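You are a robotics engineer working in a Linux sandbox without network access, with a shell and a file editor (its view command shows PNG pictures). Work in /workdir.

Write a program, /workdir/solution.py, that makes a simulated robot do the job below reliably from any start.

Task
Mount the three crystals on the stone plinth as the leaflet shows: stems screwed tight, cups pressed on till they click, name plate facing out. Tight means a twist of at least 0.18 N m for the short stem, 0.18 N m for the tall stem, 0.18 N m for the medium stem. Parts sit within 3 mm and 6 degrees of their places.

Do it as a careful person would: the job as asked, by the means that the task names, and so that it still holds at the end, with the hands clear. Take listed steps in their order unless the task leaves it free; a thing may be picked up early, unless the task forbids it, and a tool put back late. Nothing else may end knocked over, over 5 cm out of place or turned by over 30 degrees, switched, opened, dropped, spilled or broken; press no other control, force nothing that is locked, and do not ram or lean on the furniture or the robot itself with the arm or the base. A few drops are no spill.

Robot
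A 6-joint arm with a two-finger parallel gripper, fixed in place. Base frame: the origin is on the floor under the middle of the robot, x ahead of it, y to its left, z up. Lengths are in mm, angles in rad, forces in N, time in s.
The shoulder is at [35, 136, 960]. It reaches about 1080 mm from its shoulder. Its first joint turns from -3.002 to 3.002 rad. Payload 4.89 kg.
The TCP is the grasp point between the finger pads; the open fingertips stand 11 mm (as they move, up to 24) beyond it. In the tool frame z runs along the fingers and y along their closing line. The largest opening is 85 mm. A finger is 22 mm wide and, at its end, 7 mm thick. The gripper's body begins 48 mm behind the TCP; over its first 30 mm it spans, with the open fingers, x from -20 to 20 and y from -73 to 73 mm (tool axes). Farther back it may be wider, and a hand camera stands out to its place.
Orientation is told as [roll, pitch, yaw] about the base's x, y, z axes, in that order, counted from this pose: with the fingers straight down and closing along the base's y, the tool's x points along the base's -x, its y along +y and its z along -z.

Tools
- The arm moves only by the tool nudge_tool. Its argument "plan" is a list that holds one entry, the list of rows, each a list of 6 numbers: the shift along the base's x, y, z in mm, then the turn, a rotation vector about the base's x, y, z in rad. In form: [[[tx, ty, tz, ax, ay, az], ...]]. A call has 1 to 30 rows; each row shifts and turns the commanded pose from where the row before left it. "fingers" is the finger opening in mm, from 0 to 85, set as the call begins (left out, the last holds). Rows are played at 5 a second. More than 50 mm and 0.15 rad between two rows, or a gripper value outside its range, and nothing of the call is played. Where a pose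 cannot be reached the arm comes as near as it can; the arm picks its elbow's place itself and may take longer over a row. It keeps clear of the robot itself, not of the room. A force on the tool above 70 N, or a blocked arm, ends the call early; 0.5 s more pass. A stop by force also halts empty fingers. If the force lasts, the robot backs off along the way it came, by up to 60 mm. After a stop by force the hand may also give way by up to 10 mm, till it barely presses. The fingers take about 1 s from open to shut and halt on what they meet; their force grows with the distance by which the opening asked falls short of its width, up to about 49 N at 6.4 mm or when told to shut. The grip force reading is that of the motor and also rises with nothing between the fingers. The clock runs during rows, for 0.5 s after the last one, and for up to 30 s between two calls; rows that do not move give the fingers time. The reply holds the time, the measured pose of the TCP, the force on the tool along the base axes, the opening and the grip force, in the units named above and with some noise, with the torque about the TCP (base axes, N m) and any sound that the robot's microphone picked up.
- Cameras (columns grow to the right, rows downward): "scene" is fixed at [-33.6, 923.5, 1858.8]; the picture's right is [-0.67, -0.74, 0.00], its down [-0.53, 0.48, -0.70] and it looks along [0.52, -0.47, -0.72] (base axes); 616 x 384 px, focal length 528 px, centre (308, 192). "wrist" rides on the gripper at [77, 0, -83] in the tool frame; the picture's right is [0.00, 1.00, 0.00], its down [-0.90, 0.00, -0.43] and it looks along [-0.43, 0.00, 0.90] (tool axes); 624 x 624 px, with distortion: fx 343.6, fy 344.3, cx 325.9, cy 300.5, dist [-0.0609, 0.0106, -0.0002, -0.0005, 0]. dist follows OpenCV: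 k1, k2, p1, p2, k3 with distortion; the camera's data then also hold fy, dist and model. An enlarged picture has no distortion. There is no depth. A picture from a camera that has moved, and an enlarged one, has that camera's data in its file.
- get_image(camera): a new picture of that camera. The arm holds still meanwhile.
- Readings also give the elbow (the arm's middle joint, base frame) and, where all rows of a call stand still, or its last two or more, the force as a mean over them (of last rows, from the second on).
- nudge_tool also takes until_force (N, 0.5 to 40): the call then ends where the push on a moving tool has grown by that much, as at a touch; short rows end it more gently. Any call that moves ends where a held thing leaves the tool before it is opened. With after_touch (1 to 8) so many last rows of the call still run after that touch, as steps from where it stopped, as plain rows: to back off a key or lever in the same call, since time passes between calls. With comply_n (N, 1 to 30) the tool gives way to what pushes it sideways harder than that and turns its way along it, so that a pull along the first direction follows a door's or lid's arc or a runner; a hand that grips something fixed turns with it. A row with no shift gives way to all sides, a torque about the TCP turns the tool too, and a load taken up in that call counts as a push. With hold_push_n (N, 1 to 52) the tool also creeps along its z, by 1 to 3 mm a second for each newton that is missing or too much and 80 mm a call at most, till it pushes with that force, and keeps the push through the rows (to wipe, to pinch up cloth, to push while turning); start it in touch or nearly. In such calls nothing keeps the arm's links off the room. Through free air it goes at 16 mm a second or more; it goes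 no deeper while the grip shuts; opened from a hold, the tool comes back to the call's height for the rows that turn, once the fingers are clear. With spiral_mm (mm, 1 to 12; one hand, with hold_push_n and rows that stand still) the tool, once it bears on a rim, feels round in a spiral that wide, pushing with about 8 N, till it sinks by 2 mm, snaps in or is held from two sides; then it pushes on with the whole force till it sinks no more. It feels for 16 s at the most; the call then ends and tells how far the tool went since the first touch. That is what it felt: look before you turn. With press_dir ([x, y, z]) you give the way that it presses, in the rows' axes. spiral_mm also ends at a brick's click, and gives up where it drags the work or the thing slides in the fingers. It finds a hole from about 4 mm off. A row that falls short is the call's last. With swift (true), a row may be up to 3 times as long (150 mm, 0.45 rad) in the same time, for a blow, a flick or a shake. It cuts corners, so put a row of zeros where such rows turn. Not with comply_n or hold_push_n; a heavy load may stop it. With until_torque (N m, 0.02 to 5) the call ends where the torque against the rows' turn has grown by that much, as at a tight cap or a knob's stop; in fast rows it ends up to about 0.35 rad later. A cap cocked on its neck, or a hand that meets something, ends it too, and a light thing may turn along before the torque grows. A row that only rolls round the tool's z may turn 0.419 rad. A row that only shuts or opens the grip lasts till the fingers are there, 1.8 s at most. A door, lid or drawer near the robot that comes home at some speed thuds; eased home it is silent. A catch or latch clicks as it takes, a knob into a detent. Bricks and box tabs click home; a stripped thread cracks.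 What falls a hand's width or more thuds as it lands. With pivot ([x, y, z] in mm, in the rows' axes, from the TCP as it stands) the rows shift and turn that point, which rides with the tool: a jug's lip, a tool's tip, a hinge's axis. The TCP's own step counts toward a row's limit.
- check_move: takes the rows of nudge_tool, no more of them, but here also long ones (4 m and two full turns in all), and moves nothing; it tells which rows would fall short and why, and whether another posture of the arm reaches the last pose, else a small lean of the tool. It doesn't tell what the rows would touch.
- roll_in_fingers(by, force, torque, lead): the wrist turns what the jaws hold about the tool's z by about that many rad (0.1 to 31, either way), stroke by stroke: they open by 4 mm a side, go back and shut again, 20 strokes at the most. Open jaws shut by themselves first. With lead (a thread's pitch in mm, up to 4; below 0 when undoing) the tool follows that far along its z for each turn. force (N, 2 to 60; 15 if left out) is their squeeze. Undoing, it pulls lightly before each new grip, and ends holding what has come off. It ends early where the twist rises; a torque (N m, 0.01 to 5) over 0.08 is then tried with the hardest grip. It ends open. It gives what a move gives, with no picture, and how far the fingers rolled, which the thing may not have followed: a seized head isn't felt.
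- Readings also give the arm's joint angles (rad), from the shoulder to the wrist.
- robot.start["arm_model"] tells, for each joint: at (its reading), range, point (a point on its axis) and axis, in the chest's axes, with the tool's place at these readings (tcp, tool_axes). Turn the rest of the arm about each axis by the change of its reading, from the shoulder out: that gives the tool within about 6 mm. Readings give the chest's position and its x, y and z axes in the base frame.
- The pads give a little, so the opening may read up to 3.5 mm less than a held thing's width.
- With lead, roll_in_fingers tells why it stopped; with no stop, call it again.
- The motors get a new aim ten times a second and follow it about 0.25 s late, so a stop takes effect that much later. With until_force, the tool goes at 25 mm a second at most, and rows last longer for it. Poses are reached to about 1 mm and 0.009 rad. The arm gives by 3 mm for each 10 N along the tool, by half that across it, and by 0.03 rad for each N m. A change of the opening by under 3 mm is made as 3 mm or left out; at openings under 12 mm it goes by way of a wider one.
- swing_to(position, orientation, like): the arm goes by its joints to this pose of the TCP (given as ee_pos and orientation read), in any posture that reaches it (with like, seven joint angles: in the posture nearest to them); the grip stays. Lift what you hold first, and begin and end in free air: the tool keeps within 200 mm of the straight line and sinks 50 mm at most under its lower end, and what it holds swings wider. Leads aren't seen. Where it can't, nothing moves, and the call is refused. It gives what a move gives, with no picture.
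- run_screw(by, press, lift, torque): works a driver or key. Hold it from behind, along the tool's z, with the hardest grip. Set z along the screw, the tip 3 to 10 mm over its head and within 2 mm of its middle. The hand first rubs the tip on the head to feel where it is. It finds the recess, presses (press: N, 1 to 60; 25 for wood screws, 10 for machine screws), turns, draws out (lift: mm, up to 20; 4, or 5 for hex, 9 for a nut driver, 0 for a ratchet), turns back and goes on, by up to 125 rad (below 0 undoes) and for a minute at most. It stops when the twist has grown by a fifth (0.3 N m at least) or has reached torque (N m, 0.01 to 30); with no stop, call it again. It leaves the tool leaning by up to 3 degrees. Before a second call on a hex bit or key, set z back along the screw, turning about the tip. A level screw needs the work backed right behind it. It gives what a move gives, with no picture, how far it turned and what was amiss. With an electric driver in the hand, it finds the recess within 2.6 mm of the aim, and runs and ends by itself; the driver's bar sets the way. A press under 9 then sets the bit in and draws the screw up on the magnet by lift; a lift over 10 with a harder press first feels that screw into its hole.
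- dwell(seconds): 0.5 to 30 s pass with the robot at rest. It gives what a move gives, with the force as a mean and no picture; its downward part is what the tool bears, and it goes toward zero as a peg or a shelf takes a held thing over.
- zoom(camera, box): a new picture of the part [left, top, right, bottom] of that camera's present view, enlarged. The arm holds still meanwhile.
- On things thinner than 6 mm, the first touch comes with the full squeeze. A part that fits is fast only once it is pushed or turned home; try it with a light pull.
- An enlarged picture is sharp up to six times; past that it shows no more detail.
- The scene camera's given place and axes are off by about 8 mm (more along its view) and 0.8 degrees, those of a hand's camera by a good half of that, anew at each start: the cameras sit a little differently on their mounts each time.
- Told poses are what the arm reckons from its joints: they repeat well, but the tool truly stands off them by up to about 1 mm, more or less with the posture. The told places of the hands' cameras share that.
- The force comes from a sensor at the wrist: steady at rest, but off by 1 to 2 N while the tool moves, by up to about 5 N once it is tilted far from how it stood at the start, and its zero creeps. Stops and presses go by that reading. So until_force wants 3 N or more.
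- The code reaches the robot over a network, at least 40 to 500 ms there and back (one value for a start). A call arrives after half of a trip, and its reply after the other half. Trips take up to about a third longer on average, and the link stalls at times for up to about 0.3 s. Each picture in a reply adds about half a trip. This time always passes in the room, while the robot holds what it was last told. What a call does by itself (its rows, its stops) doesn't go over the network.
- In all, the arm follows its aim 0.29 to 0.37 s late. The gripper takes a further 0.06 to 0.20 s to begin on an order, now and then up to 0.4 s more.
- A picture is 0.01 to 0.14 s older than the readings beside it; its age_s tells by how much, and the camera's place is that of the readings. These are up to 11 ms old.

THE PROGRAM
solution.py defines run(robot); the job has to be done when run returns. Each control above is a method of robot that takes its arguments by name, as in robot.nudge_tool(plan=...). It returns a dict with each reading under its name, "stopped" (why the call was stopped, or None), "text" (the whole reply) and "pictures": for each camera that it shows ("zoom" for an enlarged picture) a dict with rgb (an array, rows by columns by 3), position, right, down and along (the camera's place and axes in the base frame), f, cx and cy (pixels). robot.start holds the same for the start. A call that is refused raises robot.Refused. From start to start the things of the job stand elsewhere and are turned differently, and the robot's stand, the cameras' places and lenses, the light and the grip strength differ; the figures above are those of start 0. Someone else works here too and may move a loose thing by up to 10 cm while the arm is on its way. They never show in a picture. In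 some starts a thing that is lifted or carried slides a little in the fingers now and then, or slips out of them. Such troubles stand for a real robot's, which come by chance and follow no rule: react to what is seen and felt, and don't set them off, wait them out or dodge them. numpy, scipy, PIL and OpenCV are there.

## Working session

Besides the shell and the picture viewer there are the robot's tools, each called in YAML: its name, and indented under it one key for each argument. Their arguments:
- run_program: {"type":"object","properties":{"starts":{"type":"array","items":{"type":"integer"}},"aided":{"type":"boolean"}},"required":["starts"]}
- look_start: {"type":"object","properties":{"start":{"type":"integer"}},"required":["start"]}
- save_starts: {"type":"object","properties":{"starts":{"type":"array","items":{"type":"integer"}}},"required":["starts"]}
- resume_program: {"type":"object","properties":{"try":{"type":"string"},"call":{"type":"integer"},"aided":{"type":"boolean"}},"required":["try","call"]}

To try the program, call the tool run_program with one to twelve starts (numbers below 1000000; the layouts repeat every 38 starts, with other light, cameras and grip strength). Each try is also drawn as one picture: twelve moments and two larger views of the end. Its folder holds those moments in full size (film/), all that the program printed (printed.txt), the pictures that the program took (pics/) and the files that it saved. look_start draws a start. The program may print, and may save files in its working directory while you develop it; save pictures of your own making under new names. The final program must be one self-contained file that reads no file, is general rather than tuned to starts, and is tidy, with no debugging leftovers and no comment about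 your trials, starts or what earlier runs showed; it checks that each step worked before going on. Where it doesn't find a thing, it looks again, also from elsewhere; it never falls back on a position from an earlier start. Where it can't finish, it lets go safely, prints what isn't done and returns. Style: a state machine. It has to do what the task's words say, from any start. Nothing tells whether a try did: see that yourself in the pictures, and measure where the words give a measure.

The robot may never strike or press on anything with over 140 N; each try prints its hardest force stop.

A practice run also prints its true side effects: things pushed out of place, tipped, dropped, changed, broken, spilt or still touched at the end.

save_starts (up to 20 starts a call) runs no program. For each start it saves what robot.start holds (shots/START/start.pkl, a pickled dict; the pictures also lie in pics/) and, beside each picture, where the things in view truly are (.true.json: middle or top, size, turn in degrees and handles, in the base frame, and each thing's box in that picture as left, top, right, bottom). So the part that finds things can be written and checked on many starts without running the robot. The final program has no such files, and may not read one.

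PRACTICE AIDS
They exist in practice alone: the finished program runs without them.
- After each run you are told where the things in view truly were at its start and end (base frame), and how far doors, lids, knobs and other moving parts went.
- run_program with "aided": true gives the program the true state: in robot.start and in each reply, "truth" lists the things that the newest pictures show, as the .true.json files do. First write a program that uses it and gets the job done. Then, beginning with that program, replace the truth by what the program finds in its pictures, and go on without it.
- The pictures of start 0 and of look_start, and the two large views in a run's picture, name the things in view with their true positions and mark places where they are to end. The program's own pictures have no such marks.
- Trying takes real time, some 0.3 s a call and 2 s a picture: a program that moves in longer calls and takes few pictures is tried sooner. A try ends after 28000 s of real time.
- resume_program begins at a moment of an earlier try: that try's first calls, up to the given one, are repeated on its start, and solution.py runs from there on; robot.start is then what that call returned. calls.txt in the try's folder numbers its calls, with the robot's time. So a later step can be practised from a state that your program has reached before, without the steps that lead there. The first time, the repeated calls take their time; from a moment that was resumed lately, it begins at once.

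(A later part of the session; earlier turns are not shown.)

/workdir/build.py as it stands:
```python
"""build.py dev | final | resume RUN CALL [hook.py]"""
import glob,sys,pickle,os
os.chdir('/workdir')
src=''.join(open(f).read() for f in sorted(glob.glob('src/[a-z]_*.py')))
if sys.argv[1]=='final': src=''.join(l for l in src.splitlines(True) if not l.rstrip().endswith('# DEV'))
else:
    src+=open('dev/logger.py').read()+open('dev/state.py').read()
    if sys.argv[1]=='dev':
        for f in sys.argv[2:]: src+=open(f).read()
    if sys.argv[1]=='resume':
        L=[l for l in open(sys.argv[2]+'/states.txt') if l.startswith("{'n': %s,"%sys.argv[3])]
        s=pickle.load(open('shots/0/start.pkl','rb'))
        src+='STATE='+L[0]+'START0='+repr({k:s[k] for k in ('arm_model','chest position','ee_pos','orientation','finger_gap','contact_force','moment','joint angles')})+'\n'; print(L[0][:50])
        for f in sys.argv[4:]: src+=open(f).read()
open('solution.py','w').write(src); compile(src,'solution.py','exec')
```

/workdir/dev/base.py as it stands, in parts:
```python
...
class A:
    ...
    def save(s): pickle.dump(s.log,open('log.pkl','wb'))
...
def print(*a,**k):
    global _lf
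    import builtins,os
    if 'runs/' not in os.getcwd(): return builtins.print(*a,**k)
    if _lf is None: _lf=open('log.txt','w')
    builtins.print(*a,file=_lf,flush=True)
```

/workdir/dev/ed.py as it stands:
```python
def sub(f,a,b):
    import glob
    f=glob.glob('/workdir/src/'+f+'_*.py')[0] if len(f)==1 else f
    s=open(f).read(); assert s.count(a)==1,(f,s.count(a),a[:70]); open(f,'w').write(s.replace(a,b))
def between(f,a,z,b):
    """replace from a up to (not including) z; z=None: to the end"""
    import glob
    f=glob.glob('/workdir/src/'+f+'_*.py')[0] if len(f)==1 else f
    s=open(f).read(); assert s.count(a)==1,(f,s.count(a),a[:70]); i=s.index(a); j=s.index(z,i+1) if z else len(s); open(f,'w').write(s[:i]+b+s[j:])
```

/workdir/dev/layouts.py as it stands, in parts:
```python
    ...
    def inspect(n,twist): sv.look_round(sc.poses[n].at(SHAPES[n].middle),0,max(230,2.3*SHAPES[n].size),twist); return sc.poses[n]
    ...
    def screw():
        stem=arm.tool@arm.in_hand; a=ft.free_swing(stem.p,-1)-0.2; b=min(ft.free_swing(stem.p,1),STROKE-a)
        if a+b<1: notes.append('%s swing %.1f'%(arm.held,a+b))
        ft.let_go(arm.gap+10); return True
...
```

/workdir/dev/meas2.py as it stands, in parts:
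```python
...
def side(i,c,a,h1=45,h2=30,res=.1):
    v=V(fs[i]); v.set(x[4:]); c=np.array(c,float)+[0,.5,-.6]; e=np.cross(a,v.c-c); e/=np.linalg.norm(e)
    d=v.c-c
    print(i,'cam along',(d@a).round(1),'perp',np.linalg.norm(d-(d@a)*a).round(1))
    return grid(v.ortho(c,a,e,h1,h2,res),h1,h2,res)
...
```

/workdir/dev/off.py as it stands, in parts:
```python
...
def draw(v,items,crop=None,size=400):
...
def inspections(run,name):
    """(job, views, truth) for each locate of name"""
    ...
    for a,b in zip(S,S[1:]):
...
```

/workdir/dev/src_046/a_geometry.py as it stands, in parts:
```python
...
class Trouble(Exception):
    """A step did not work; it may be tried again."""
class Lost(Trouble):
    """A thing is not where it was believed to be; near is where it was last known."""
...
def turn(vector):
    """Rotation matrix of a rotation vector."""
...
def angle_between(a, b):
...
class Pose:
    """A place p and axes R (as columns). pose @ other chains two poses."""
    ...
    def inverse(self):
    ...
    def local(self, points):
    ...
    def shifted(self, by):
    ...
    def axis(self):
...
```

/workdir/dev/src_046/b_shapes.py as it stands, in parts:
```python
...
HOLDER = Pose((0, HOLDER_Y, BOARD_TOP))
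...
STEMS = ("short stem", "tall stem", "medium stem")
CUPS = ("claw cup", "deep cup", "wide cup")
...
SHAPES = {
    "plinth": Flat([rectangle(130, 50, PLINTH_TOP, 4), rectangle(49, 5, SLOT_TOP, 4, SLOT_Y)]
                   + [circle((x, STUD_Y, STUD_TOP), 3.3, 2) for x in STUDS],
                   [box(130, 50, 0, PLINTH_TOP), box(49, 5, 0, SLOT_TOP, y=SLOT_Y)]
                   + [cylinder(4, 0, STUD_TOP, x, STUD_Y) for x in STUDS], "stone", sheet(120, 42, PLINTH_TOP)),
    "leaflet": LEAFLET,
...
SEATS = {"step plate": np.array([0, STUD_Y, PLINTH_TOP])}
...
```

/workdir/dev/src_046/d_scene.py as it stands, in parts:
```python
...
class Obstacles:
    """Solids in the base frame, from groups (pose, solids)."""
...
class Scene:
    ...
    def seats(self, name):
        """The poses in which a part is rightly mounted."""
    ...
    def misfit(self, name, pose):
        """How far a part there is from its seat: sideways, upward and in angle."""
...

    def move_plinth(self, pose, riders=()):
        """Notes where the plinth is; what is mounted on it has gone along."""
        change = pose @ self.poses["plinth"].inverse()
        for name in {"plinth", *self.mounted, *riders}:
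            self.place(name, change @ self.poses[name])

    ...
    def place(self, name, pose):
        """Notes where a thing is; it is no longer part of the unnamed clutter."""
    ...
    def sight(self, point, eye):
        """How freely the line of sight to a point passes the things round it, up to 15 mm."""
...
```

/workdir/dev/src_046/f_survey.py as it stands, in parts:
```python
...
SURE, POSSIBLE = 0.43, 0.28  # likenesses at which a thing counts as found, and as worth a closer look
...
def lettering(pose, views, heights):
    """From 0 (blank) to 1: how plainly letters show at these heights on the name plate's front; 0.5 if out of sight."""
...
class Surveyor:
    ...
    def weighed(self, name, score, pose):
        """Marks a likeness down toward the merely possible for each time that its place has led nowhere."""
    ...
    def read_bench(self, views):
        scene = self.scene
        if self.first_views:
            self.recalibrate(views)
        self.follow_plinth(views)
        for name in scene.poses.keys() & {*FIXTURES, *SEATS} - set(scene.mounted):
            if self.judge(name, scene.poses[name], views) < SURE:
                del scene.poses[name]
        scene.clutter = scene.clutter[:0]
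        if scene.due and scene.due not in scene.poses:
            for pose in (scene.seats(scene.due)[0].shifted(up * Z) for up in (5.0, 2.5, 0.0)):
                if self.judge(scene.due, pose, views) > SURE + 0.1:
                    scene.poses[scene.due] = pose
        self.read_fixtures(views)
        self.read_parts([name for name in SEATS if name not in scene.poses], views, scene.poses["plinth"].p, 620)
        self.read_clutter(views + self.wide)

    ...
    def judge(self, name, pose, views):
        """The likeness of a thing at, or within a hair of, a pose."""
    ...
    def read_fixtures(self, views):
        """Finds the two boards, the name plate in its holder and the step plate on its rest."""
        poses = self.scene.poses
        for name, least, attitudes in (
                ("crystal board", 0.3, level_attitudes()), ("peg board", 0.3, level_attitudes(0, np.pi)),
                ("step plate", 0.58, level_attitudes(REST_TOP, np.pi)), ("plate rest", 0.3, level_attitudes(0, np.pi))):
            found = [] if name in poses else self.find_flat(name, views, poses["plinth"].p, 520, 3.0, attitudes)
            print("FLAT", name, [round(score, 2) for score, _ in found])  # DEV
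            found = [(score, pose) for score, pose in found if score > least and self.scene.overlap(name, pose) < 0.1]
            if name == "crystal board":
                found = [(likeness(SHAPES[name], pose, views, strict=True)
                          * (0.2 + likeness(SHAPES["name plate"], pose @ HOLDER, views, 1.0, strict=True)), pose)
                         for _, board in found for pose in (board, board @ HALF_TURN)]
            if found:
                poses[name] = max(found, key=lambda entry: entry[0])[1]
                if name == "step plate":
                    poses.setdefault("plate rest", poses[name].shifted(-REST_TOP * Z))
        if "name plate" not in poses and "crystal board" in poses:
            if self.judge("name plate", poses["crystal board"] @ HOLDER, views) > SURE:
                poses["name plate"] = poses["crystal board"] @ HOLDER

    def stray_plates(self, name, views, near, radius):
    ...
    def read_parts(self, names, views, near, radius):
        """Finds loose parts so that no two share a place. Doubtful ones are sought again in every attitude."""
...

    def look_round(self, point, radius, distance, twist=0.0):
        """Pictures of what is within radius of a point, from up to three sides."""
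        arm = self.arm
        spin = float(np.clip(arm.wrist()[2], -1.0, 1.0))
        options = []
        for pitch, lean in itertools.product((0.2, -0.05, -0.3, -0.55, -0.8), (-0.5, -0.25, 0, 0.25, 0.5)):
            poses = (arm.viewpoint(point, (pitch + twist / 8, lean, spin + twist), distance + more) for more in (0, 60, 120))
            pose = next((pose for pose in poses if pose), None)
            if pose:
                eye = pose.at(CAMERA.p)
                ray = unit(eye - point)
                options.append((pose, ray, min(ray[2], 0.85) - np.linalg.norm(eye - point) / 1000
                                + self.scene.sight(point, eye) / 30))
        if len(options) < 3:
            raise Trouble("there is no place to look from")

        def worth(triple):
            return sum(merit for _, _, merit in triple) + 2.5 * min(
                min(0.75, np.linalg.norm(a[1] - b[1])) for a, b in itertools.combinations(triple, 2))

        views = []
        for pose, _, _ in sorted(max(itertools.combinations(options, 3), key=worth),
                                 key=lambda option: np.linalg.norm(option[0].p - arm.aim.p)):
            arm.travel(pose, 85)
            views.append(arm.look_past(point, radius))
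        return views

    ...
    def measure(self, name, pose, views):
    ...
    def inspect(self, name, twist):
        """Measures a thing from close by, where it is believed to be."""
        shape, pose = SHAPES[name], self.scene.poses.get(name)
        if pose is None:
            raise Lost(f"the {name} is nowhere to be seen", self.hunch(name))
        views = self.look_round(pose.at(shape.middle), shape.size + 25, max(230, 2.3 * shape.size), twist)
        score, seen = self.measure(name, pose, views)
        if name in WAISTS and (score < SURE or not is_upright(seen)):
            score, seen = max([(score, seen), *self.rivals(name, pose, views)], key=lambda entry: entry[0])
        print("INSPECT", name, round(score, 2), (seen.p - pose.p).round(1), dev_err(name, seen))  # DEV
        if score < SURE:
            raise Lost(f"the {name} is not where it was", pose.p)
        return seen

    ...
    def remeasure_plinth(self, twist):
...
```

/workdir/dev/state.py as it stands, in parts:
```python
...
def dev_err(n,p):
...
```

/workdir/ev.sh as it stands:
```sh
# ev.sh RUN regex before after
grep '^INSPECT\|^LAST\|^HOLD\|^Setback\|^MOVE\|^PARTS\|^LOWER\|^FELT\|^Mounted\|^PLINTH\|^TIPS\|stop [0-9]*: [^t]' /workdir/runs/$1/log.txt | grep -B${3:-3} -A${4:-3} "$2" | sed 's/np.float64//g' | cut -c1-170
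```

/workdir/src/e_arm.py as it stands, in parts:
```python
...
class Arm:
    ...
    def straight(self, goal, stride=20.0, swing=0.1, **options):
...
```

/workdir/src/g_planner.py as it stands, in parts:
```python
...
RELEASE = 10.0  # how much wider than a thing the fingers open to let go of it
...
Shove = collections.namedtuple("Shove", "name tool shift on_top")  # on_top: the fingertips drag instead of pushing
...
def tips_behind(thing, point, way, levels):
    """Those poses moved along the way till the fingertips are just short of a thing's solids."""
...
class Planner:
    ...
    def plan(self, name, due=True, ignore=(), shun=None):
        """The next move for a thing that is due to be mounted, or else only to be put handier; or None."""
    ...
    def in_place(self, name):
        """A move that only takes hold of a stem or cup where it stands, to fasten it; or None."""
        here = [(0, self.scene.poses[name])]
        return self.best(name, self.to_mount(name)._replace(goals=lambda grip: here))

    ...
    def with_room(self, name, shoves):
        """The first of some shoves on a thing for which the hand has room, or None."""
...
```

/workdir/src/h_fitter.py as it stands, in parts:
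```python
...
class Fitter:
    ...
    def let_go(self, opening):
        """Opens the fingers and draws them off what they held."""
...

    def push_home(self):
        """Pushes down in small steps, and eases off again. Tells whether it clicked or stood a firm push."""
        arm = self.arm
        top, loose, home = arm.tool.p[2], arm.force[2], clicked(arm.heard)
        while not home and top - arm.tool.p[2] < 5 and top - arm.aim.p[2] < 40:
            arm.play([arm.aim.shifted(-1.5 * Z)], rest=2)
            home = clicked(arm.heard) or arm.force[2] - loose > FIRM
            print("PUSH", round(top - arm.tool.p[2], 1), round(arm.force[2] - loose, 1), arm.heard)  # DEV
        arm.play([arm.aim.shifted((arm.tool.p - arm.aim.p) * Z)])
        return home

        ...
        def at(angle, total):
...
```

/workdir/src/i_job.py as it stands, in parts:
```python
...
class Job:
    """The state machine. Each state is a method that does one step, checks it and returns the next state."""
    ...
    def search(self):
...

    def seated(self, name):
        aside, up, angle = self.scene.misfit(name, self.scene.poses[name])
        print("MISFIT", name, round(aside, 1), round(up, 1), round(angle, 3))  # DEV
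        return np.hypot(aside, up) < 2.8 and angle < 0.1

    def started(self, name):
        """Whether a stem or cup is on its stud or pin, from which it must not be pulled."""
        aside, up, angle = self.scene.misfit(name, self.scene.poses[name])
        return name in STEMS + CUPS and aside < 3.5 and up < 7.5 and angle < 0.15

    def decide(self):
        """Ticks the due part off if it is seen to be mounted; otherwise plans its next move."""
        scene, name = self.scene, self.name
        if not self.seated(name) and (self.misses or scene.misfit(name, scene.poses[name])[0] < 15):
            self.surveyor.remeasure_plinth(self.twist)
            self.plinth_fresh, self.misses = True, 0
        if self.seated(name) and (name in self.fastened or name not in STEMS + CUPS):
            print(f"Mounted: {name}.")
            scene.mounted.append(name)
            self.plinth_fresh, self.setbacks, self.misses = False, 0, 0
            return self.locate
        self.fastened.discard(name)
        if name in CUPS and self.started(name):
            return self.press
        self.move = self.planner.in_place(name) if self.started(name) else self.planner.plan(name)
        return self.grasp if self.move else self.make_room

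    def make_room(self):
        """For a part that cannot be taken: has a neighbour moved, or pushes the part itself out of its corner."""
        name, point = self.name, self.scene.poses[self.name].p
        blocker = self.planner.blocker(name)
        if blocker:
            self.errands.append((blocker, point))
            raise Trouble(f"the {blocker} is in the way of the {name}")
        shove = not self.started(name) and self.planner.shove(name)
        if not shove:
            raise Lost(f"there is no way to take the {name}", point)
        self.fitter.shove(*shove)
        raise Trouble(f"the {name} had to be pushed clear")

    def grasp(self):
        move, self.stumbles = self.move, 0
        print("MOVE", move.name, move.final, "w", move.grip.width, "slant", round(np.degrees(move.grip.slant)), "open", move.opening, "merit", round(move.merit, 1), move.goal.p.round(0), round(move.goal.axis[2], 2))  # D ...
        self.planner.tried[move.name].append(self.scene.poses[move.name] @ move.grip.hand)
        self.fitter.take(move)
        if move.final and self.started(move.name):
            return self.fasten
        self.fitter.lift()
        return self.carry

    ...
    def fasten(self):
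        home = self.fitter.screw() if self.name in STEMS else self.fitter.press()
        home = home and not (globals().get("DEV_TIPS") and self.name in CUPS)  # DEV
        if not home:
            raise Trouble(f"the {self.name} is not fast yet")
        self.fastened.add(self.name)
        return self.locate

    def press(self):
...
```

```bash
cd /workdir && ./ev.sh 049_start91 'Mounted: selenite' 0 70 | cut -c1-140
```

```text
Mounted: selenite tower.
INSPECT name plate 0.85 [-0.4  0.1  0.2] err[0.2,1.0,0.5] tilt 0/0 yaw+0.5
MOVE name plate True w 3 slant 7 open 19 merit 6.2 [686. 298. 774.] 1.0
LAST LOOK name plate 0.7 0.84 err[0.2,1.0,0.5] tilt 0/0 yaw+0.5
PLINTH 0.69 0.7 err[0.5,0.2,0.8] tilt 0/0 yaw+0.4
LOWERED name plate 0.1
INSPECT name plate 0.7 [-3.  -0.8 -1.1] err[-0.7,1.0,-1.0] tilt 7/0 yaw-0.9
INSPECT plinth 0.68 [-0.5  0.1  0.3] err[0.0,0.4,1.1] tilt 0/0 yaw+0.2
Setback: the name plate had to be pushed clear.
INSPECT name plate 0.35 [-6.9  0.2 17.1] err[-16.1,9.1,16.2] tilt 0/6 yaw+0.2
Setback: the name plate is not where it was.
PARTS {'name': 0.49}
INSPECT name plate 0.17 [-0.6 -0.3  0.6] err[116.0,439.8,-32.6] tilt 7/6 yaw+91.9
Setback: the name plate is not where it was.
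PARTS {'name': 0.5}
INSPECT name plate 0.45 [-0.6  2.2  2.3] err[-8.7,-24.2,0.5] tilt 167/6 yaw+0.1
MOVE name plate False w 3 slant 128 open 13 merit 6.9 [853. 309. 785.] 0.0
LAST LOOK name plate 3.5 0.29 err[-8.7,-24.2,0.5] tilt 167/6 yaw+0.1
Setback: the name plate is no longer where it was.
INSPECT name plate 0.43 [0.  7.1 1.2] err[-9.5,-17.5,2.0] tilt 164/6 yaw+0.0
Setback: the name plate had to be pushed clear.
INSPECT name plate 0.59 [ 8.9  5.3 -0.9] err[-7.8,1.7,0.9] tilt 167/6 yaw+0.3
INSPECT plinth 0.71 [ 0.4 -0.1 -0.6] err[0.4,0.3,0.5] tilt 0/0 yaw+0.2
Setback: the name plate had to be pushed clear.
INSPECT name plate 0.64 [ 2.5 -3.4 -2.2] err[-7.0,-0.2,-1.0] tilt 163/6 yaw+0.2
INSPECT plinth 0.76 [-0.3  0.1  0.4] err[0.1,0.4,0.8] tilt 0/0 yaw+0.2
Setback: the name plate had to be pushed clear.
INSPECT name plate 0.51 [ 1.7  1.5 -0.4] err[-6.3,1.3,-1.2] tilt 159/6 yaw+0.2
INSPECT plinth 0.72 [ 0.3 -0.1 -0.2] err[0.3,0.3,0.7] tilt 0/0 yaw+0.2
Setback: the name plate had to be pushed clear.
INSPECT name plate 0.58 [ 0.4  0.5 -0.2] err[-6.4,0.9,-1.6] tilt 162/6 yaw+0.2
INSPECT plinth 0.76 [ 0.1 -0.4 -0.1] err[0.4,-0.0,0.6] tilt 0/0 yaw+0.2
Setback: there is no way to take the name plate.
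PARTS {'name': 0.43}
INSPECT name plate 0.47 [-2.9 -2.8  0.2] err[70.6,607.8,-32.9] tilt 175/6 yaw+2.0
Setback: there is no way to take the name plate.
PARTS {'name': 0.43}
INSPECT name plate 0.48 [ 0.8  0.2 -1. ] err[85.6,486.1,-51.8] tilt 110/6 yaw-177.8
Setback: the arm was held up on its way (None).
Setback: the arm was held up on its way (None).
INSPECT name plate 0.34 [-0.6 -1.4  0.4] err[85.5,484.3,-49.9] tilt 104/6 yaw-178.6
Setback: the name plate is not where it was.
PARTS {'name': 0.44}
INSPECT name plate 0.19 [ 3.8  1.  -1. ] err[133.9,-313.3,-29.7] tilt 173/6 yaw-3.2
Setback: the name plate is not where it was.
PARTS {'name': 0.46}
INSPECT name plate 0.63 [-1.9  2.7  1.7] err[107.8,-294.8,-11.6] tilt 178/6 yaw-3.2
MOVE name plate False w 3 slant 135 open 19 merit 8.7 [862. 208. 785.] 0.0
LAST LOOK name plate 1.9 0.44 err[107.8,-294.8,-11.6] tilt 178/6 yaw-3.2
Setback: the fingers did not close on the name plate.
INSPECT name plate 0.63 [ 4.5 -1.6  0.6] err[110.1,-296.7,-10.8] tilt 172/6 yaw-3.4
MOVE name plate False w 3 slant 135 open 19 merit 8.0 [862. 208. 785.] 0.0
LAST LOOK name plate 5.1 0.68 err[110.1,-296.7,-10.8] tilt 172/6 yaw-3.4
Setback: the name plate is no longer where it was.
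INSPECT name plate 0.65 [-4.1 -3.8 -6.4] err[110.5,-300.9,-17.2] tilt 171/6 yaw-3.5
Setback: the name plate had to be pushed clear.
INSPECT name plate 0.05 [ 1.5 -0.1 -2.1] err[154.8,-352.8,-19.2] tilt 169/6 yaw-5.3
Setback: the name plate is not where it was.
PARTS {'name': 0.51}
INSPECT name plate 0.51 [10.3 -0.1  1.9] err[112.9,-298.5,-14.5] tilt 168/6 yaw-3.6
MOVE name plate False w 3 slant 128 open 19 merit 7.9 [843. 136. 785.] 0.0
LAST LOOK name plate 0.9 0.22 err[112.9,-298.5,-14.5] tilt 168/6 yaw-3.6
Setback: the name plate is no longer where it was.
INSPECT name plate 0.55 [-0.8  0.5  0.4] err[112.3,-298.0,-14.1] tilt 169/6 yaw-3.5
MOVE name plate False w 3 slant 128 open 19 merit 3.9 [843. 136. 785.] 0.0
LAST LOOK name plate 0.9 0.2 err[112.3,-298.0,-14.1] tilt 169/6 yaw-3.5
Setback: the name plate is no longer where it was.
```

```bash
cd /workdir && ./ev.sh 049_start97 'Mounted: selenite' 0 20 | cut -c1-140; grep -n "== decide name plate" runs/049_start9[17]/log.txt | cut -c1-80
```

```text
Mounted: selenite tower.
INSPECT name plate 0.9 [-0.2 -0.   0.6] err[-0.2,-0.1,-0.6] tilt 0/0 yaw+0.3
MOVE name plate True w 3 slant 7 open 19 merit 5.6 [ 684. -340.  773.] 1.0
LAST LOOK name plate 0.4 0.87 err[-0.2,-0.1,-0.6] tilt 0/0 yaw+0.3
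PLINTH 0.72 0.6 err[0.4,0.1,-0.7] tilt 0/0 yaw-0.3
LOWERED name plate 1.0
INSPECT name plate 0.85 [ 0.1  0.6 28.1] err[0.0,-0.1,-3.1] tilt 180/0 yaw+179.7
INSPECT plinth 0.8 [-0.3  0.2  0.2] err[0.1,0.3,-0.5] tilt 0/0 yaw-0.3
Setback: the name plate had to be pushed clear.
INSPECT name plate 0.91 [  9.   -0.1 -27.3] err[0.1,-0.7,-0.5] tilt 7/6 yaw-0.2
INSPECT plinth 0.82 [ 0.2 -0.2  0.1] err[0.3,0.1,-0.4] tilt 0/0 yaw-0.3
MOVE name plate True w 3 slant 7 open 19 merit 6.2 [ 684. -340.  773.] 1.0
LAST LOOK name plate 0.3 0.86 err[0.1,-0.7,-0.5] tilt 7/6 yaw-0.2
LOWERED name plate 0.4
INSPECT name plate 0.92 [-0.3  0.1 -0.1] err[-0.5,-0.5,-1.0] tilt 0/0 yaw-0.2
Mounted: name plate.
INSPECT rose quartz ball 0.77 [ 0.3 -0.1 -0.7] err[-0.4,-0.1,-0.1] tilt 0/0
INSPECT amethyst point 0.83 [ 0.1 -0.3 -0.3] err[-0.1,-1.1,0.1] tilt 0/0
INSPECT selenite tower 0.74 [ 0.1 -0.2 -0.5] err[-0.6,-1.0,-0.9] tilt 0/0
runs/049_start91/log.txt:1117:== decide name plate (call 742, cpu 188, real 1959
runs/049_start91/log.txt:1150:== decide name plate (call 762, cpu 192, real 2001
runs/049_start91/log.txt:1299:== decide name plate (call 866, cpu 303, real 2282
runs/049_start91/log.txt:1320:== decide name plate (call 877, cpu 314, real 2316
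runs/049_start91/log.txt:1344:== decide name plate (call 893, cpu 332, real 2377
runs/049_start91/log.txt:1373:== decide name plate (call 913, cpu 350, real 2437
runs/049_start91/log.txt:1401:== decide name plate (call 932, cpu 366, real 2496
runs/049_start91/log.txt:1431:== decide name plate (call 953, cpu 381, real 2557
runs/049_start91/log.txt:1502:== decide name plate (call 1001, cpu 439, real 268
runs/049_start91/log.txt:1566:== decide name plate (call 1043, cpu 520, real 284
runs/049_start91/log.txt:1707:== decide name plate (call 1137, cpu 664, real 313
runs/049_start91/log.txt:1732:== decide name plate (call 1152, cpu 676, real 317
runs/049_start91/log.txt:1752:== decide name plate (call 1162, cpu 688, real 320
runs/049_start91/log.txt:1834:== decide name plate (call 1218, cpu 755, real 335
runs/049_start91/log.txt:1855:== decide name plate (call 1229, cpu 767, real 338
runs/049_start97/log.txt:999:== decide name plate (call 666, cpu 137, real 1826)
runs/049_start97/log.txt:1032:== decide name plate (call 686, cpu 143, real 1870
runs/049_start97/log.txt:1060:== decide name plate (call 705, cpu 169, real 1942
runs/049_start97/log.txt:1102:== decide name plate (call 734, cpu 174, real 1994
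```

```bash
cd /workdir && sed -n '1,104p;283,312p;336,362p;405,428p' src/f_survey.py
```

```text
# ---------------------------------------------------------------- finding things

SURE, POSSIBLE = 0.43, 0.28  # likenesses at which a thing counts as found, and as worth a closer look
RIM = 20.0  # the bench's wooden rim, which looks much like brass, is searched apart


def level_attitudes(height=0.0, period=2 * np.pi, step=0.07):
    return [level_pose(height * Z, yaw) for yaw in np.arange(0, period, step)]


def is_upright(pose):
    return bool(pose.axis[2] > 0.999)


def resting_attitudes(shape, heights, leaning):
    """The ways a round thing can lie with its lowest point at one of these heights, if asked also propped up."""
    if isinstance(shape, Ball):
        return [Pose(height * Z) for height in heights]
    corners = np.array([(side * (r + x), 0, z + end * half) for x, _, z, r, _, half, _ in shape.solids
                        for side in (-1, 1) for end in (-1, 1)])
    hull = cv2.convexHull(np.float32(corners[:, ::2]))[:, 0].astype(float)
    centre = shape.patch.mean(0) * Z
    tilts = list(np.linspace(0, np.pi, 13)) if leaning else []
    for a, b in zip(hull, np.roll(hull, -1, axis=0)):
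        along, length = unit(b - a), np.linalg.norm(b - a)
        if a[0] + b[0] > -0.1 and length > 11 and -4 < (centre[::2] - a) @ along < length + 4 and not leaning:
            tilts.append(np.arctan2(along[1], along[0]))
    attitudes = []
    for tilt in (tilt for tilt in tilts if abs(tilt) < 2.4 or shape.height < 40):  # only a cup stands on its head
        tipped = turn(tilt * Y)
        count = int(np.pi * max(shape.height, 2 * shape.radius) * abs(np.sin(tilt)) / 6.5)
        yaws = np.arange(count) * 2 * np.pi / count if count else np.arange(0, shape.symmetry or 0.1, 0.35)
        for yaw, height in itertools.product(yaws, heights):
            foot = -(tipped @ centre) * [1, 1, 0] + (height - np.min(corners @ tipped[2])) * Z
            attitudes.append(level_pose((0, 0, 0), yaw) @ Pose(foot, tipped))
    return attitudes


def ends_in(holder, offsets=(0,), leans=(0,)):
    """The poses of the name plate standing on one end in its holder, at these offsets along the slot."""
    return [holder @ facing @ Pose(R=turn(lean * X)) @ Pose((x - 15 * side, 0, 45), turn(side * np.pi / 2 * Y))
            for x, lean, facing, side in itertools.product(offsets, leans, (Pose(), HALF_TURN), (-1, 1))]


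def lettering(pose, views, heights):
    """From 0 (blank) to 1: how plainly letters show at these heights on the name plate's front; 0.5 if out of sight."""
    points = pose.at([(x, -1.5, z) for z in heights for x in np.arange(-32, 32, 0.5)])
    found = []
    for view in views:
        seen = view.sees(points)
        if seen.mean() > 0.6 and -unit(pose.local(view.camera.p))[1] > max(0.25, 0.65 * view.grain(pose.p)):
            light = np.log(sample(view.rgb, view.project(points)).mean(1) + 12).reshape(len(heights), -1)
            ripple = ndimage.uniform_filter1d(light, 3) - ndimage.uniform_filter1d(light, 17)
            found.append(np.median(np.abs(ripple.ravel()[seen])))
    return ramp(np.mean(found), 0.05, 0.12) if found else 0.5


def read_name_plate(score, pose, views):
    """Turns a fit of the name plate so that its title line is at the top, and marks it down if its front is blank."""
    flips = pose, pose.turned(turn(np.pi * pose.R[:, 1]), pose.at(SHAPES["name plate"].middle))
    titles = [lettering(flip, views, (21, 22.5, 24)) for flip in flips]
    return score * min(1.0, 0.4 + 1.2 * max(titles)), flips[int(titles[1] > titles[0] + 0.2)]


class Surveyor:
    """Looks for things with the hand camera and keeps the scene up to date."""

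    def __init__(self, arm, scene):
        self.arm, self.scene = arm, scene
        self.wide = []
        self.first_views = []  # of the plinth, kept until the bench has been flown over
        self.doubted = collections.defaultdict(list)  # places where a thing was believed to be, and was not had
        self.hunches = collections.defaultdict(list)  # places where a missing thing was looked for from close by

    def doubt(self, name):
        self.doubted[name].append(self.scene.poses.pop(name).at(SHAPES[name].middle))

    def weighed(self, name, score, pose):
        """Marks a likeness down toward the merely possible for each time that its place has led nowhere."""
        times = sum(np.linalg.norm(pose.at(SHAPES[name].middle) - point) < 20 for point in self.doubted[name])
        return min(score, POSSIBLE + (score - POSSIBLE) * 0.5 ** times)

    def hunch(self, name):
        """The next place to look for a missing part from close by: at something unnamed, or else round the plinth."""
        scene, plinth, tried = self.scene, self.scene.poses["plinth"], self.hunches[name]
        steps = np.arange(-450, 451, 150)
        for points in (scene.bench.frame.at(scene.clutter[:, :3] * [1, 1, 0]), grid(plinth, steps, steps).reshape(-1, 3)):
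            for away, point in sorted(zip(np.linalg.norm(points - plinth.p, axis=1), points), key=lambda entry: entry[0]):
                if away < 600 and scene.bench.inset(point) > 0 and all(np.linalg.norm(point - old) > 140 for old in tried):
                    tried.append(point)
                    return point
        return None

    def spots(self, views, shape, near, radius, step, height, least=0.5):
        """Places on the bench near a point above which one of the thing's colours is seen at that height."""
        bench = self.scene.bench
        x, y, _ = bench.frame.local(near)
        steps = np.arange(-radius, radius, step)
        points = grid(bench.frame, x + steps, y + steps)
        keep = (bench.inset(points) > -10) & (np.linalg.norm((points - near)[..., :2], axis=2) < radius)
        kinds = {shape.colour_from(shape.middle + side) for side in (Y, -Y)}
        tone = sum(mosaic(views, points + height * Z, kind)[0] for kind in kinds)
        return points[keep & (tone > least)]

    def stray_plates(self, name, views, near, radius):
        """(likeness, pose) pairs for a plate that is off its usual place, perhaps aslant on something."""
        shape, scene, rough, found = SHAPES[name], self.scene, [], []
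        rests = [Pose()] if name == "step plate" else [LYING, LYING @ HALF_TURN]
        slopes = [(0, 0), (0.1, 0), (0.25, 0), (0, 0.4)] + [(0, 1.0), (0, np.pi / 2)] * (name == "name plate")
        for level in (0, BOARD_TOP, REST_TOP, PLINTH_TOP + 3, STUD_TOP):
            spots = self.spots(views, shape, near, radius, 6.0, level + 5)
            spots = spots[(scene.ground(spots, 25) >= min(level, BOARD_TOP if level <= REST_TOP else PLINTH_TOP))
                          & (scene.ground(spots, -15) <= level) & (scene.bench.inset(spots) > RIM)]
            for rest, (pitch, roll) in itertools.product(rests, slopes):
                aslant, propped = Pose(R=turn(pitch * Y + roll * X)) @ rest, 0 < pitch + roll < np.pi / 2
                lift = level - aslant.at(skin_balls(shape)[:, :3])[:, 2].min()
                period = 2 * np.pi if pitch or roll else np.pi
                attitudes = [attitude @ aslant for attitude in level_attitudes(lift, period, 8 / shape.size)]
                fitting = spots if propped else spots[scene.ground(spots, 10) <= level]
                rough += sweep(shape, views, fitting, attitudes, 3.0, 3 if propped else 6, 5,
                               lambda at: scene.overlap(name, at) < 0.3)
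        if name == "name plate" and "crystal board" in scene.poses:
            rough += ends_in(scene.poses["crystal board"] @ HOLDER, range(-30, 31, 10), (-0.2, -0.1, 0, 0.1, 0.2))[::2]
        for pose in rough:
            chosen = best_views(views, pose.at(shape.patch), 6)
            pose = fit(shape, pose, chosen, FREE, (4, 3, 2, 1.5, 1))
            if likeness(shape, pose, chosen, 1.0, 2.5, strict=True) > 0.2:
                with self.screened(name, chosen):
                    pose = fit(shape, pose, chosen, FREE, (2, 1.5, 1, 0.6, 0.4))
                    entry = likeness(shape, pose, chosen, least=2.5, strict=True), pose
                    found.append(read_name_plate(*entry, chosen) if name == "name plate" else entry)
        return [(score, pose) for score, pose in found
                if scene.could_rest(name, pose) and scene.bench.inset(pose.at(shape.middle)) > RIM]

    def candidates(self, name, views, near, radius, leaning):
        """(likeness, pose) pairs for a loose part, the best first."""
        if name in WAISTS:
            found = self.round_parts(name, views, near, radius, leaning)
        else:
            found = [] if leaning else self.stray_plates(name, views, near, radius)
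        found = sorted(((self.weighed(name, *entry), entry[1]) for entry in found), key=lambda entry: -entry[0])
        return [(score, pose) for k, (score, pose) in enumerate(found)
                if all(np.linalg.norm(pose.p - other.p) > 5 for _, other in found[:k])]

    def read_parts(self, names, views, near, radius):
        """Finds loose parts so that no two share a place. Doubtful ones are sought again in every attitude."""
        poses, scores = self.scene.poses, dict.fromkeys(names, 0.0)
        for leaning in (False, True):
            doubtful = [name for name in names if scores[name] < SURE]
            kept = {name: [(scores[name], poses.pop(name))] for name in doubtful if name in poses}
            choices = [{}]
            for name in doubtful:
                found = kept.get(name, []) * leaning + self.candidates(name, views, near, radius, leaning)[:6]
                choices += [{**chosen, name: (score, pose)} for chosen in choices for score, pose in found
                            if all(shared(name, pose, other, there) < 0.12 for other, (_, there) in chosen.items())]
                choices = sorted(choices, key=lambda chosen: -sum(score ** 3 for score, _ in chosen.values()))[:200]
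            for name, (scores[name], pose) in choices[0].items():
                if scores[name] > POSSIBLE:
                    poses[name] = pose
        print("PARTS", {k[:4]: round(v, 2) for k, v in scores.items()})  # DEV

    @staticmethod
    def refine(shape, pose, views):
        """The best fit near a pose, with its likeness. What stands nearly plumb is taken to stand plumb."""
        flat = isinstance(shape, Flat)
        starts = [pose] + [pose.shifted(by * pose.axis) for by in ((5,) if flat or is_upright(pose) else (-10, -5, 5, 10))]
        if isinstance(shape, NamePlate):
            foot = pose.at(shape.middle) - np.abs(pose.R[2]) @ shape.solids[0, 3:6] * Z
            starts += [pose.turned(turn(lean * np.cross(Z, pose.R[:, 1])), foot) for lean in (-0.2, -0.1, 0.1, 0.2)]
        if not flat and shape.symmetry:
            starts += [pose @ level_pose((0, 0, 0), k * shape.symmetry / 4) for k in (1, 2, 3)]
        fits = [fit(shape, start, views, FREE, (3, 2.5, 1.8, 1.2, 0.8, 0.5, 0.3)) for start in starts]
        best = max(fits, key=lambda other: likeness(shape, other, views, 0.4))
        starts = [pose] + [best.shifted(by) for by in 1.7 * np.vstack([np.eye(3), -np.eye(3)])]
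        fits = [fit(shape, start, views, FREE, (0.8, 0.5, 0.3, 0.3)) for start in starts]
        best = max(fits + [best], key=lambda other: likeness(shape, other, views, 0.4))
        if flat and angle_between(best.axis, Z) < 0.2:
            level = best.turned(turn_onto(best.axis, Z), best.at(2 * shape.solids[0, :3]))
            level = fit(shape, level, views, UPRIGHT, (0.8, 0.5, 0.3, 0.3))
            best = level if likeness(shape, level, views, 0.4) > 0.8 * likeness(shape, best, views, 0.4) else best
        if angle_between(best.axis, Z) < min(0.08, 3 / shape.size) or isinstance(shape, Ball):
            best = best.turned(turn_onto(best.axis, Z), best.at(shape.middle))
            best = fit(shape, best, views, UPRIGHT, (0.6, 0.4, 0.3))
        return likeness(shape, best, views), best
```

```bash
cd /workdir && cat > /tmp/t.py <<'EOF'
exec(open('/workdir/dev/off.py').read())
ims=[]
for run in ('049_start91','049_start97'):
    for k,(J,views) in enumerate(inspections(run,'name plate')):
        if k==1:
            p=J.scene.poses['name plate']
            sc,seen=J.surveyor.measure('name plate',p,views); print(run,sc,dev_err('name plate',seen))
            ims+=[draw(v,[('name plate',seen)],(p.at(15*Z),60),400) for v in views]; break
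Image.fromarray(np.vstack([np.hstack(ims[:3]),np.hstack(ims[3:6])])).save('/tmp/a.png')
EOF
OMP_NUM_THREADS=1 timeout 500 python /tmp/t.py
```

```text
049_start91 0.7224487532849172 err[-0.7,1.0,-1.0] tilt 7/0 yaw-0.8
049_start97 0.8507638946237223 err[0.0,-0.1,-3.1] tilt 180/0 yaw+179.7
```

View /tmp/a.png

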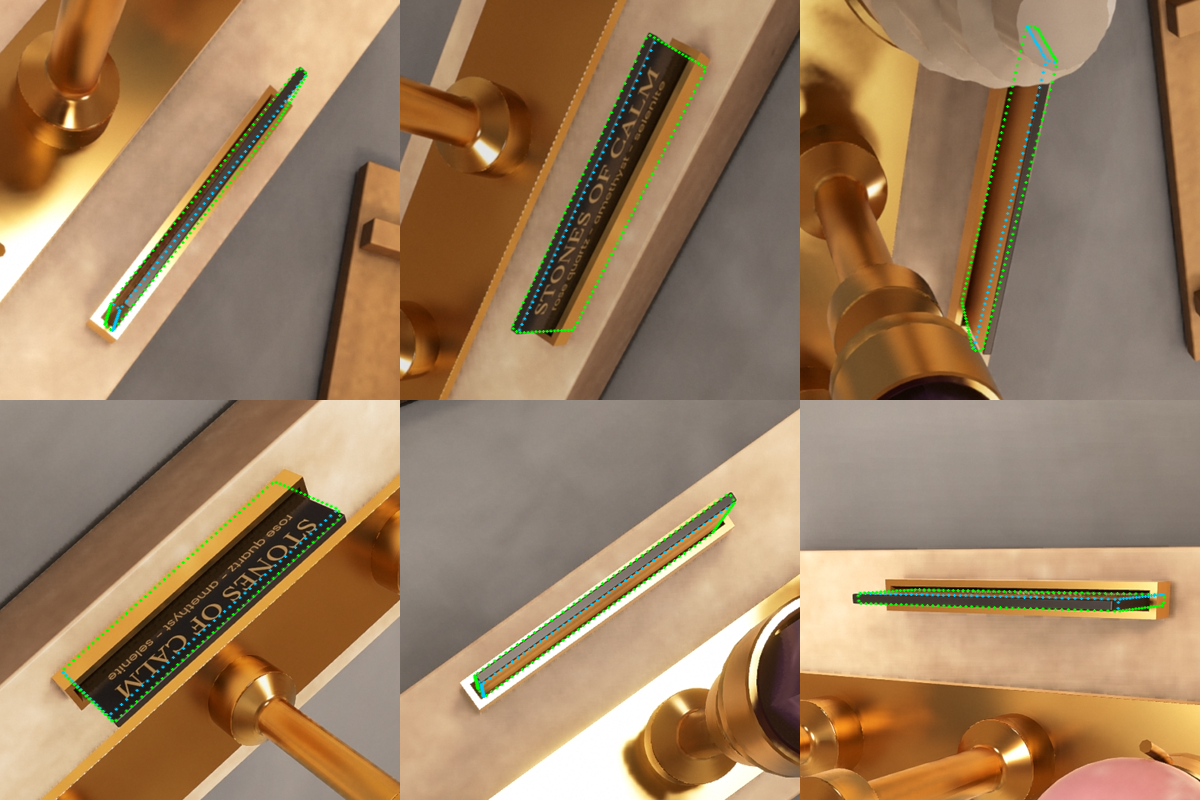

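```bash
cd /workdir && for f in runs/04[2-9]*/log.txt; do grep '^INSPECT name\|^== release name' $f | grep -A1 '^== release' | grep INSPECT | head -1; done | sed 's/.*plate \([0-9.]*\) .*err/\1 /' | paste - - - | cut -c1-170; grep -n "class NamePlate" -A22 src/b_shapes.py
```

```text
0.9 [0.4,-0.2,-0.0] tilt 0/0 yaw+0.0	0.9 [-1.3,-0.7,-0.6] tilt 0/0 yaw-0.4	0.8 [-1.6,-1.5,-2.6] tilt 180/0 yaw+179.8
0.83 [1.2,-1.0,0.3] tilt 0/0 yaw+0.1	0.82 [1.9,0.1,-2.9] tilt 0/0 yaw-0.2	0.9 [0.3,0.4,-0.6] tilt 0/0 yaw-0.3
0.86 [-1.2,-0.5,-1.2] tilt 0/0 yaw-0.4	0.78 [-0.2,0.5,0.0] tilt 0/0 yaw+0.3	0.73 [0.4,0.7,-0.5] tilt 0/0 yaw+0.3
0.88 [0.1,0.4,-0.5] tilt 0/0 yaw-0.0	0.91 [0.0,0.4,-0.7] tilt 0/0 yaw-0.3	0.89 [0.8,-0.6,-1.0] tilt 0/0 yaw+0.2
0.87 [0.0,0.4,-0.2] tilt 0/0 yaw+0.1	0.86 [-0.1,-0.4,-0.9] tilt 0/0 yaw+0.5	0.86 [0.3,-0.4,-0.6] tilt 0/0 yaw+0.2
0.71 [-0.7,0.7,-3.0] tilt 0/0 yaw-0.1	0.75 [0.2,0.5,-0.6] tilt 0/0 yaw-0.3	0.83 [-0.4,-0.3,-0.7] tilt 0/0 yaw+0.2
0.83 [-0.5,-0.0,0.1] tilt 0/0 yaw-0.0	0.89 [0.2,-0.0,-0.6] tilt 0/0 yaw-0.4	0.72 [-0.7,-0.1,-0.7] tilt 0/0 yaw-0.4
0.57 [1.5,0.4,-3.0] tilt 0/0 yaw-0.8	0.86 [0.1,0.4,-1.3] tilt 0/0 yaw-0.4	0.75 [0.1,0.4,-0.3] tilt 0/0 yaw+0.1
0.86 [-0.0,-0.0,-0.8] tilt 0/0 yaw-0.3	0.81 [0.4,-0.3,-0.2] tilt 0/0 yaw+0.2	0.88 [0.4,0.4,-0.1] tilt 0/0 yaw-0.1
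0.74 [0.5,0.9,-0.6] tilt 0/0 yaw+0.4	0.88 [-0.2,0.4,-0.5] tilt 0/0 yaw-0.1	0.84 [-0.3,-0.3,-0.9] tilt 0/0 yaw+0.3
0.92 [-0.2,0.3,-0.7] tilt 0/0 yaw+0.3	0.86 [0.0,0.5,0.1] tilt 0/0 yaw+0.5	0.88 [0.9,-1.0,-0.2] tilt 0/0 yaw+0.1
0.72 [1.2,2.4,-3.1] tilt 0/0 yaw+0.3	0.85 [-0.2,-1.5,0.0] tilt 0/0 yaw-0.2	0.73 [-0.3,-0.7,-0.0] tilt 0/0 yaw-0.3
0.82 [-0.8,-1.1,0.3] tilt 0/0 yaw-0.4	0.65 [0.6,0.3,-1.5] tilt 0/0 yaw-0.4	0.73 [-0.1,0.5,-2.2] tilt 0/0 yaw+0.2
0.71 [1.1,0.9,-3.0] tilt 0/0 yaw-0.6	0.92 [0.0,0.6,-0.4] tilt 0/0 yaw+0.1	0.7 [-0.7,1.0,-1.0] tilt 7/0 yaw-0.9
0.9 [-0.1,0.1,-0.5] tilt 0/0 yaw+0.4	0.91 [0.8,0.5,-0.3] tilt 0/0 yaw-0.1	0.91 [-0.2,0.2,-0.4] tilt 0/0 yaw+0.5
0.82 [1.3,-1.1,0.1] tilt 0/0 yaw+0.1	0.92 [0.4,-0.5,-0.7] tilt 0/0 yaw-0.3	0.85 [0.0,-0.1,-3.1] tilt 180/0 yaw+179.7
0.92 [0.5,0.3,-0.1] tilt 0/0 yaw+0.4		
75:class NamePlate(Flat):
76-    """A thin plate on its long edge. Its black front looks toward -y; its back is brass and its rim glossy."""
77-
78-    def __init__(self, hx, hy, height):
79-        sides = []
80-        for a, b, c in ((X, Y, Z), (Y, Z, X), (Z, X, Y)):
81-            for u, v in itertools.product((-b, b), (-c, c)):
82-                ends = (np.array([-a, a]) + u + v + Z) * [hx, hy, height / 2]
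83-                sides.append((*ends, (u, v)))
84-        self.facets = Facets(sides, 2)
85-        super().__init__([self.facets.edges], [box(hx, hy, 0, height)], "black",
86-                         [(x, 0, height / 2 + z) for x, z, _ in sheet(hx - 3, height / 2 - 3, 0)])
87-
88-    def outline(self, eye):
89-        return self.facets.outline(eye)
90-
91-    def colour_from(self, eye):
92-        facing = unit(eye - self.middle)[1]
93-        return "brass" if facing > 0.1 else "black" if facing < -0.1 else "gloss"
94-
95-
96-class Turned(Shape):
97-    """A solid of revolution about z, given by its profile (radius, height) from the foot up."""
```

```bash
cd /workdir && cat > /tmp/e.py <<'EOF'
exec(open('/workdir/dev/ed.py').read())
sub('f','''    titles = [lettering(flip, views, (21, 22.5, 24)) for flip in flips]''','''    titles = [max(lettering(flip, views, (z, z + 1.5, z + 3)) for z in (21, 24)) for flip in flips]''')
sub('f','''    def look_round(self, point, radius, distance, twist=0.0):
        """Pictures of what is within radius of a point, from up to three sides."""''','''    def look_round(self, point, radius, distance, twist=0.0, face=Z):
        """Pictures of what is within radius of a point, from three sides and if possible not edge-on to a face."""''')
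sub('f','''+ self.scene.sight(point, eye) / 30))''','''+ self.scene.sight(point, eye) / 30 + 2 * min(abs(ray @ face), 0.35)))''')
sub('f','''        views = self.look_round(pose.at(shape.middle), shape.size + 25, max(230, 2.3 * shape.size), twist)
''','''        face = pose.R[:, 1] if name == "name plate" else Z
        views = self.look_round(pose.at(shape.middle), shape.size + 25, max(230, 2.3 * shape.size), twist, face)
''')
sub('f','''            for pose in (scene.seats(scene.due)[0].shifted(up * Z) for up in (5.0, 2.5, 0.0)):
                if''','''            seat = scene.seats(scene.due)[0]
            for pose in leans_in(seat) if scene.due == "name plate" else (seat.shifted(up * Z) for up in (5.0, 2.5, 0.0)):
                if''')
sub('f','''            if self.judge("name plate", poses["crystal board"] @ HOLDER, views) > SURE:
                poses["name plate"] = poses["crystal board"] @ HOLDER
''','''            for pose in leans_in(poses["crystal board"] @ HOLDER):
                if self.judge("name plate", pose, views) > SURE:
                    poses["name plate"] = pose
''')
sub('f','''def ends_in(''','''def leans_in(slot):
    """The poses of the name plate in a slot, where it may lean to either side."""
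    return [slot @ Pose(R=turn(lean * X)) for lean in (-0.1, 0.1, 0.0)]


def ends_in(''')
sub('d','''    def move_plinth(''','''    def slotted(self):
        """Whether the name plate is down in the plinth's slot the right way round, though it may lean there."""
        there, middle = self.seats("name plate")[0].inverse() @ self.poses["name plate"], SHAPES["name plate"].middle
        x, y, z = there.at(middle) - middle
        return abs(x) < 4 and abs(y) < 3.5 and -5 < z < 3 and angle_between(there.R[:, 0], X) < 0.07 and there.axis[2] > 0.97

    def at_seat(self, name):
        """Whether a part is about at its seat, in whatever attitude."""
        middle = SHAPES[name].middle
        return np.linalg.norm(self.poses[name].at(middle) - self.seats(name)[0].at(middle)) < 8.5

    def move_plinth(''')
between('i','    def seated(self, name):','    def grasp(self):','''    def seated(self, name):
        aside, up, angle = self.scene.misfit(name, self.scene.poses[name])
        print("MISFIT", name, round(aside, 1), round(up, 1), round(angle, 3))  # DEV
        if name == "name plate":
            return self.scene.slotted() and ((aside < 2.8 and angle < 0.07) or name in self.fastened)
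        return np.hypot(aside, up) < 2.8 and angle < 0.1

    def started(self, name):
        """Whether a part is on its stud or pin or in its slot, from where it is not to be pulled."""
        if name == "name plate":
            return self.scene.slotted()
        aside, up, angle = self.scene.misfit(name, self.scene.poses[name])
        return name in STEMS + CUPS and aside < 3.5 and up < 7.5 and angle < 0.15

    def decide(self):
        """Ticks the due part off if it is seen to be mounted; otherwise plans its next move."""
        scene, name = self.scene, self.name
        if not self.seated(name) and (self.misses or scene.misfit(name, scene.poses[name])[0] < 15):
            self.surveyor.remeasure_plinth(self.twist)
            self.plinth_fresh, self.misses = True, 0
        if self.seated(name) and (name in self.fastened or name not in STEMS + CUPS):
            print(f"Mounted: {name}.")
            scene.mounted.append(name)
            self.plinth_fresh, self.setbacks, self.misses = False, 0, 0
            return self.locate
        self.fastened.discard(name)
        if name in CUPS and self.started(name):
            return self.press
        if name == "name plate" and self.started(name):
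            seat = scene.seats(name)[0]  # the shutting fingers will set it plumb
            scene.place(name, seat @ Pose(seat.local(scene.poses[name].p) * X))
        self.move = self.planner.in_place(name) if self.started(name) else self.planner.plan(name)
        return self.grasp if self.move else self.make_room

    def make_room(self):
        """For a part that cannot be taken: has a neighbour moved, or pushes the part itself out of its corner."""
        name, point = self.name, self.scene.poses[self.name].p
        blocker = self.planner.blocker(name)
        if blocker:
            self.errands.append((blocker, point))
            raise Trouble(f"the {blocker} is in the way of the {name}")
        doubtful = self.scene.at_seat(name) and self.setbacks < self.PATIENCE / 3
        shove = not self.started(name) and not doubtful and self.planner.shove(name)
        if not shove:
            raise Lost(f"there is no way to take the {name}", point)
        self.fitter.shove(*shove)
        raise Trouble(f"the {name} had to be pushed clear")

''')
sub('i','''        home = self.fitter.screw() if self.name in STEMS else self.fitter.press()
''','''        fitter = self.fitter
        home = fitter.screw() if self.name in STEMS else fitter.press() if self.name in CUPS else fitter.straighten()
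''')
sub('h','''    def push_home(self):''','''    def straighten(self):
        """Moves the name plate, held plumb, to the middle of its slot and lets go. Tells whether it got there."""
        arm, seat = self.arm, self.scene.seats("name plate")[0]
        off = seat.local((arm.tool @ arm.in_hand).p)[0]
        stopped = arm.straight(arm.aim.shifted(-0.6 * off * seat.R[:, 0]), stride=1.0, until_force=8.0)
        self.let_go(arm.gap + RELEASE)
        return not stopped

    def push_home(self):''')
sub('g','''"""A move that only takes hold of a stem or cup where it stands, to fasten it; or None."""''','''"""A move that only takes hold of a part where it stands, to fasten or straighten it; or None."""''')
EOF
python /tmp/e.py; grep -n "def doubt" -A8 src/f_survey.py | head -3; grep -n "def search" -A4 src/i_job.py
```

```text
80:    def doubt(self, name):
81-        self.doubted[name].append(self.scene.poses.pop(name).at(SHAPES[name].middle))
82-
53:    def search(self):
54-        if self.name in self.scene.poses and self.name not in self.scene.mounted:
55-            self.surveyor.doubt(self.name)
56-        self.surveyor.search(getattr(self.trouble, "near", None), self.twist)
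57-        self.errands = [(name, None) for name in WAISTS if name in self.scene.poses and name != self.scene.due
```

```bash
cd /workdir && cat > /tmp/e.py <<'EOF'
exec(open('/workdir/dev/ed.py').read())
sub('i','''        doubtful = self.scene.at_seat(name) and self.setbacks < self.PATIENCE / 3
        shove = not self.started(name) and not doubtful and self.planner.shove(name)
''','''        if self.scene.at_seat(name) and self.setbacks < 4:
            raise Trouble(f"the {name} seems to sit askew")
        shove = not self.started(name) and self.planner.shove(name)
''')
between('f','''        if scene.due and scene.due not in scene.poses:''','''        self.read_parts([name for name in SEATS''','''        self.read_berths(scene.due, views)
        self.read_fixtures(views)
        self.read_berths("name plate", views)
''')
between('f','''        if "name plate" not in poses and "crystal board" in poses:''','''    def stray_plates''','''
    def berths(self, name, views):
        """(likeness, pose) pairs for a part at its seat, if it is due, and for the name plate in its holder."""
        scene = self.scene
        places = scene.seats(name)[:1] if name == scene.due else []
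        if name == "name plate":
            places += [scene.poses["crystal board"] @ HOLDER] if "crystal board" in scene.poses else []
            poses = [place @ facing @ Pose(R=turn(lean * X))
                     for place in places for facing in (Pose(), HALF_TURN) for lean in (0.0, -0.1, 0.1)]
        else:
            poses = [place.shifted(up * Z) for place in places for up in (0.0, 2.5, 5.0)]
        return [(self.judge(name, pose, views), pose) for pose in poses]

    def read_berths(self, name, views):
        """Notes a missing part that is plainly seen at one of those places."""
        if name and name not in self.scene.poses:
            score, pose = max(self.berths(name, views), key=lambda entry: entry[0], default=(0, None))
            if score > SURE + 0.1 * (name == self.scene.due):
                self.scene.poses[name] = pose

''')
sub('f','''"""Finds the two boards, the name plate in its holder and the step plate on its rest."""''','''"""Finds the two boards and the step plate on its rest."""''')
sub('f','''        found = sorted(((self.weighed(name, *entry), entry[1]) for entry in found), key=lambda entry: -entry[0])
''','''        found = [(self.weighed(name, *entry), entry[1]) for entry in found] + self.berths(name, views)
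        found = sorted(found, key=lambda entry: -entry[0])
''')
between('f','def leans_in(slot):','def ends_in(','')
EOF
python /tmp/e.py; cat > dev/h_plate.py <<'EOF'
# dev: step plate and name plate only; many looks; a forced lean
_dec=Job.decide; _seen=[0]
def decide(s):
    sc=s.scene; n='name plate'
    if s.name==n and _seen[0]<2:
        _seen[0]+=1
        for tw in (0.6,-0.6): s.surveyor.inspect(n,tw)
        if _seen[0]==2:
            seat=sc.seats(n)[0]; way=seat.R[:,1]*(1 if int(seat.p[0])%2 else -1)
            sh=s.planner.with_room(n,(Shove(n,t,9*way,False) for t in tips_behind(Obstacles([(seat,SHAPES[n].solids)]),seat.p-40*way,way,[seat.p[2]+20])))
            s.fitter.shove(*sh); sc.place(n,seat); print('LEANED')
            for tw in (0.6,-0.6): s.surveyor.inspect(n,tw)
            raise Lost('dev',seat.p)
    r=_dec(s)
    if sc.mounted==['step plate']: sc.mounted+= [k for k in SEATS if 'plate' not in k]
    return r
Job.decide=decide; Job.review=Job.withdraw
EOF
python build.py dev dev/h_plate.py; python - <<'EOF'
import re,glob
for f in sorted(glob.glob('/workdir/runs/04[2-9]*/log.txt')):
    t=open(f).read(); i=t.find('== release name')
    m=re.search(r'INSPECT name plate .*err\[.*,(.*)\] tilt (\d+)',t[i:]) if i>0 else None
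    if m and (float(m[1])<-2 or m[2]!='0'): print(f.split('/')[-2],end=' ')
EOF
```

```text
042_start55 042_start58 044_start68 045_start74 047_start85 048_start86 049_start124 049_start91 049_start97 
```

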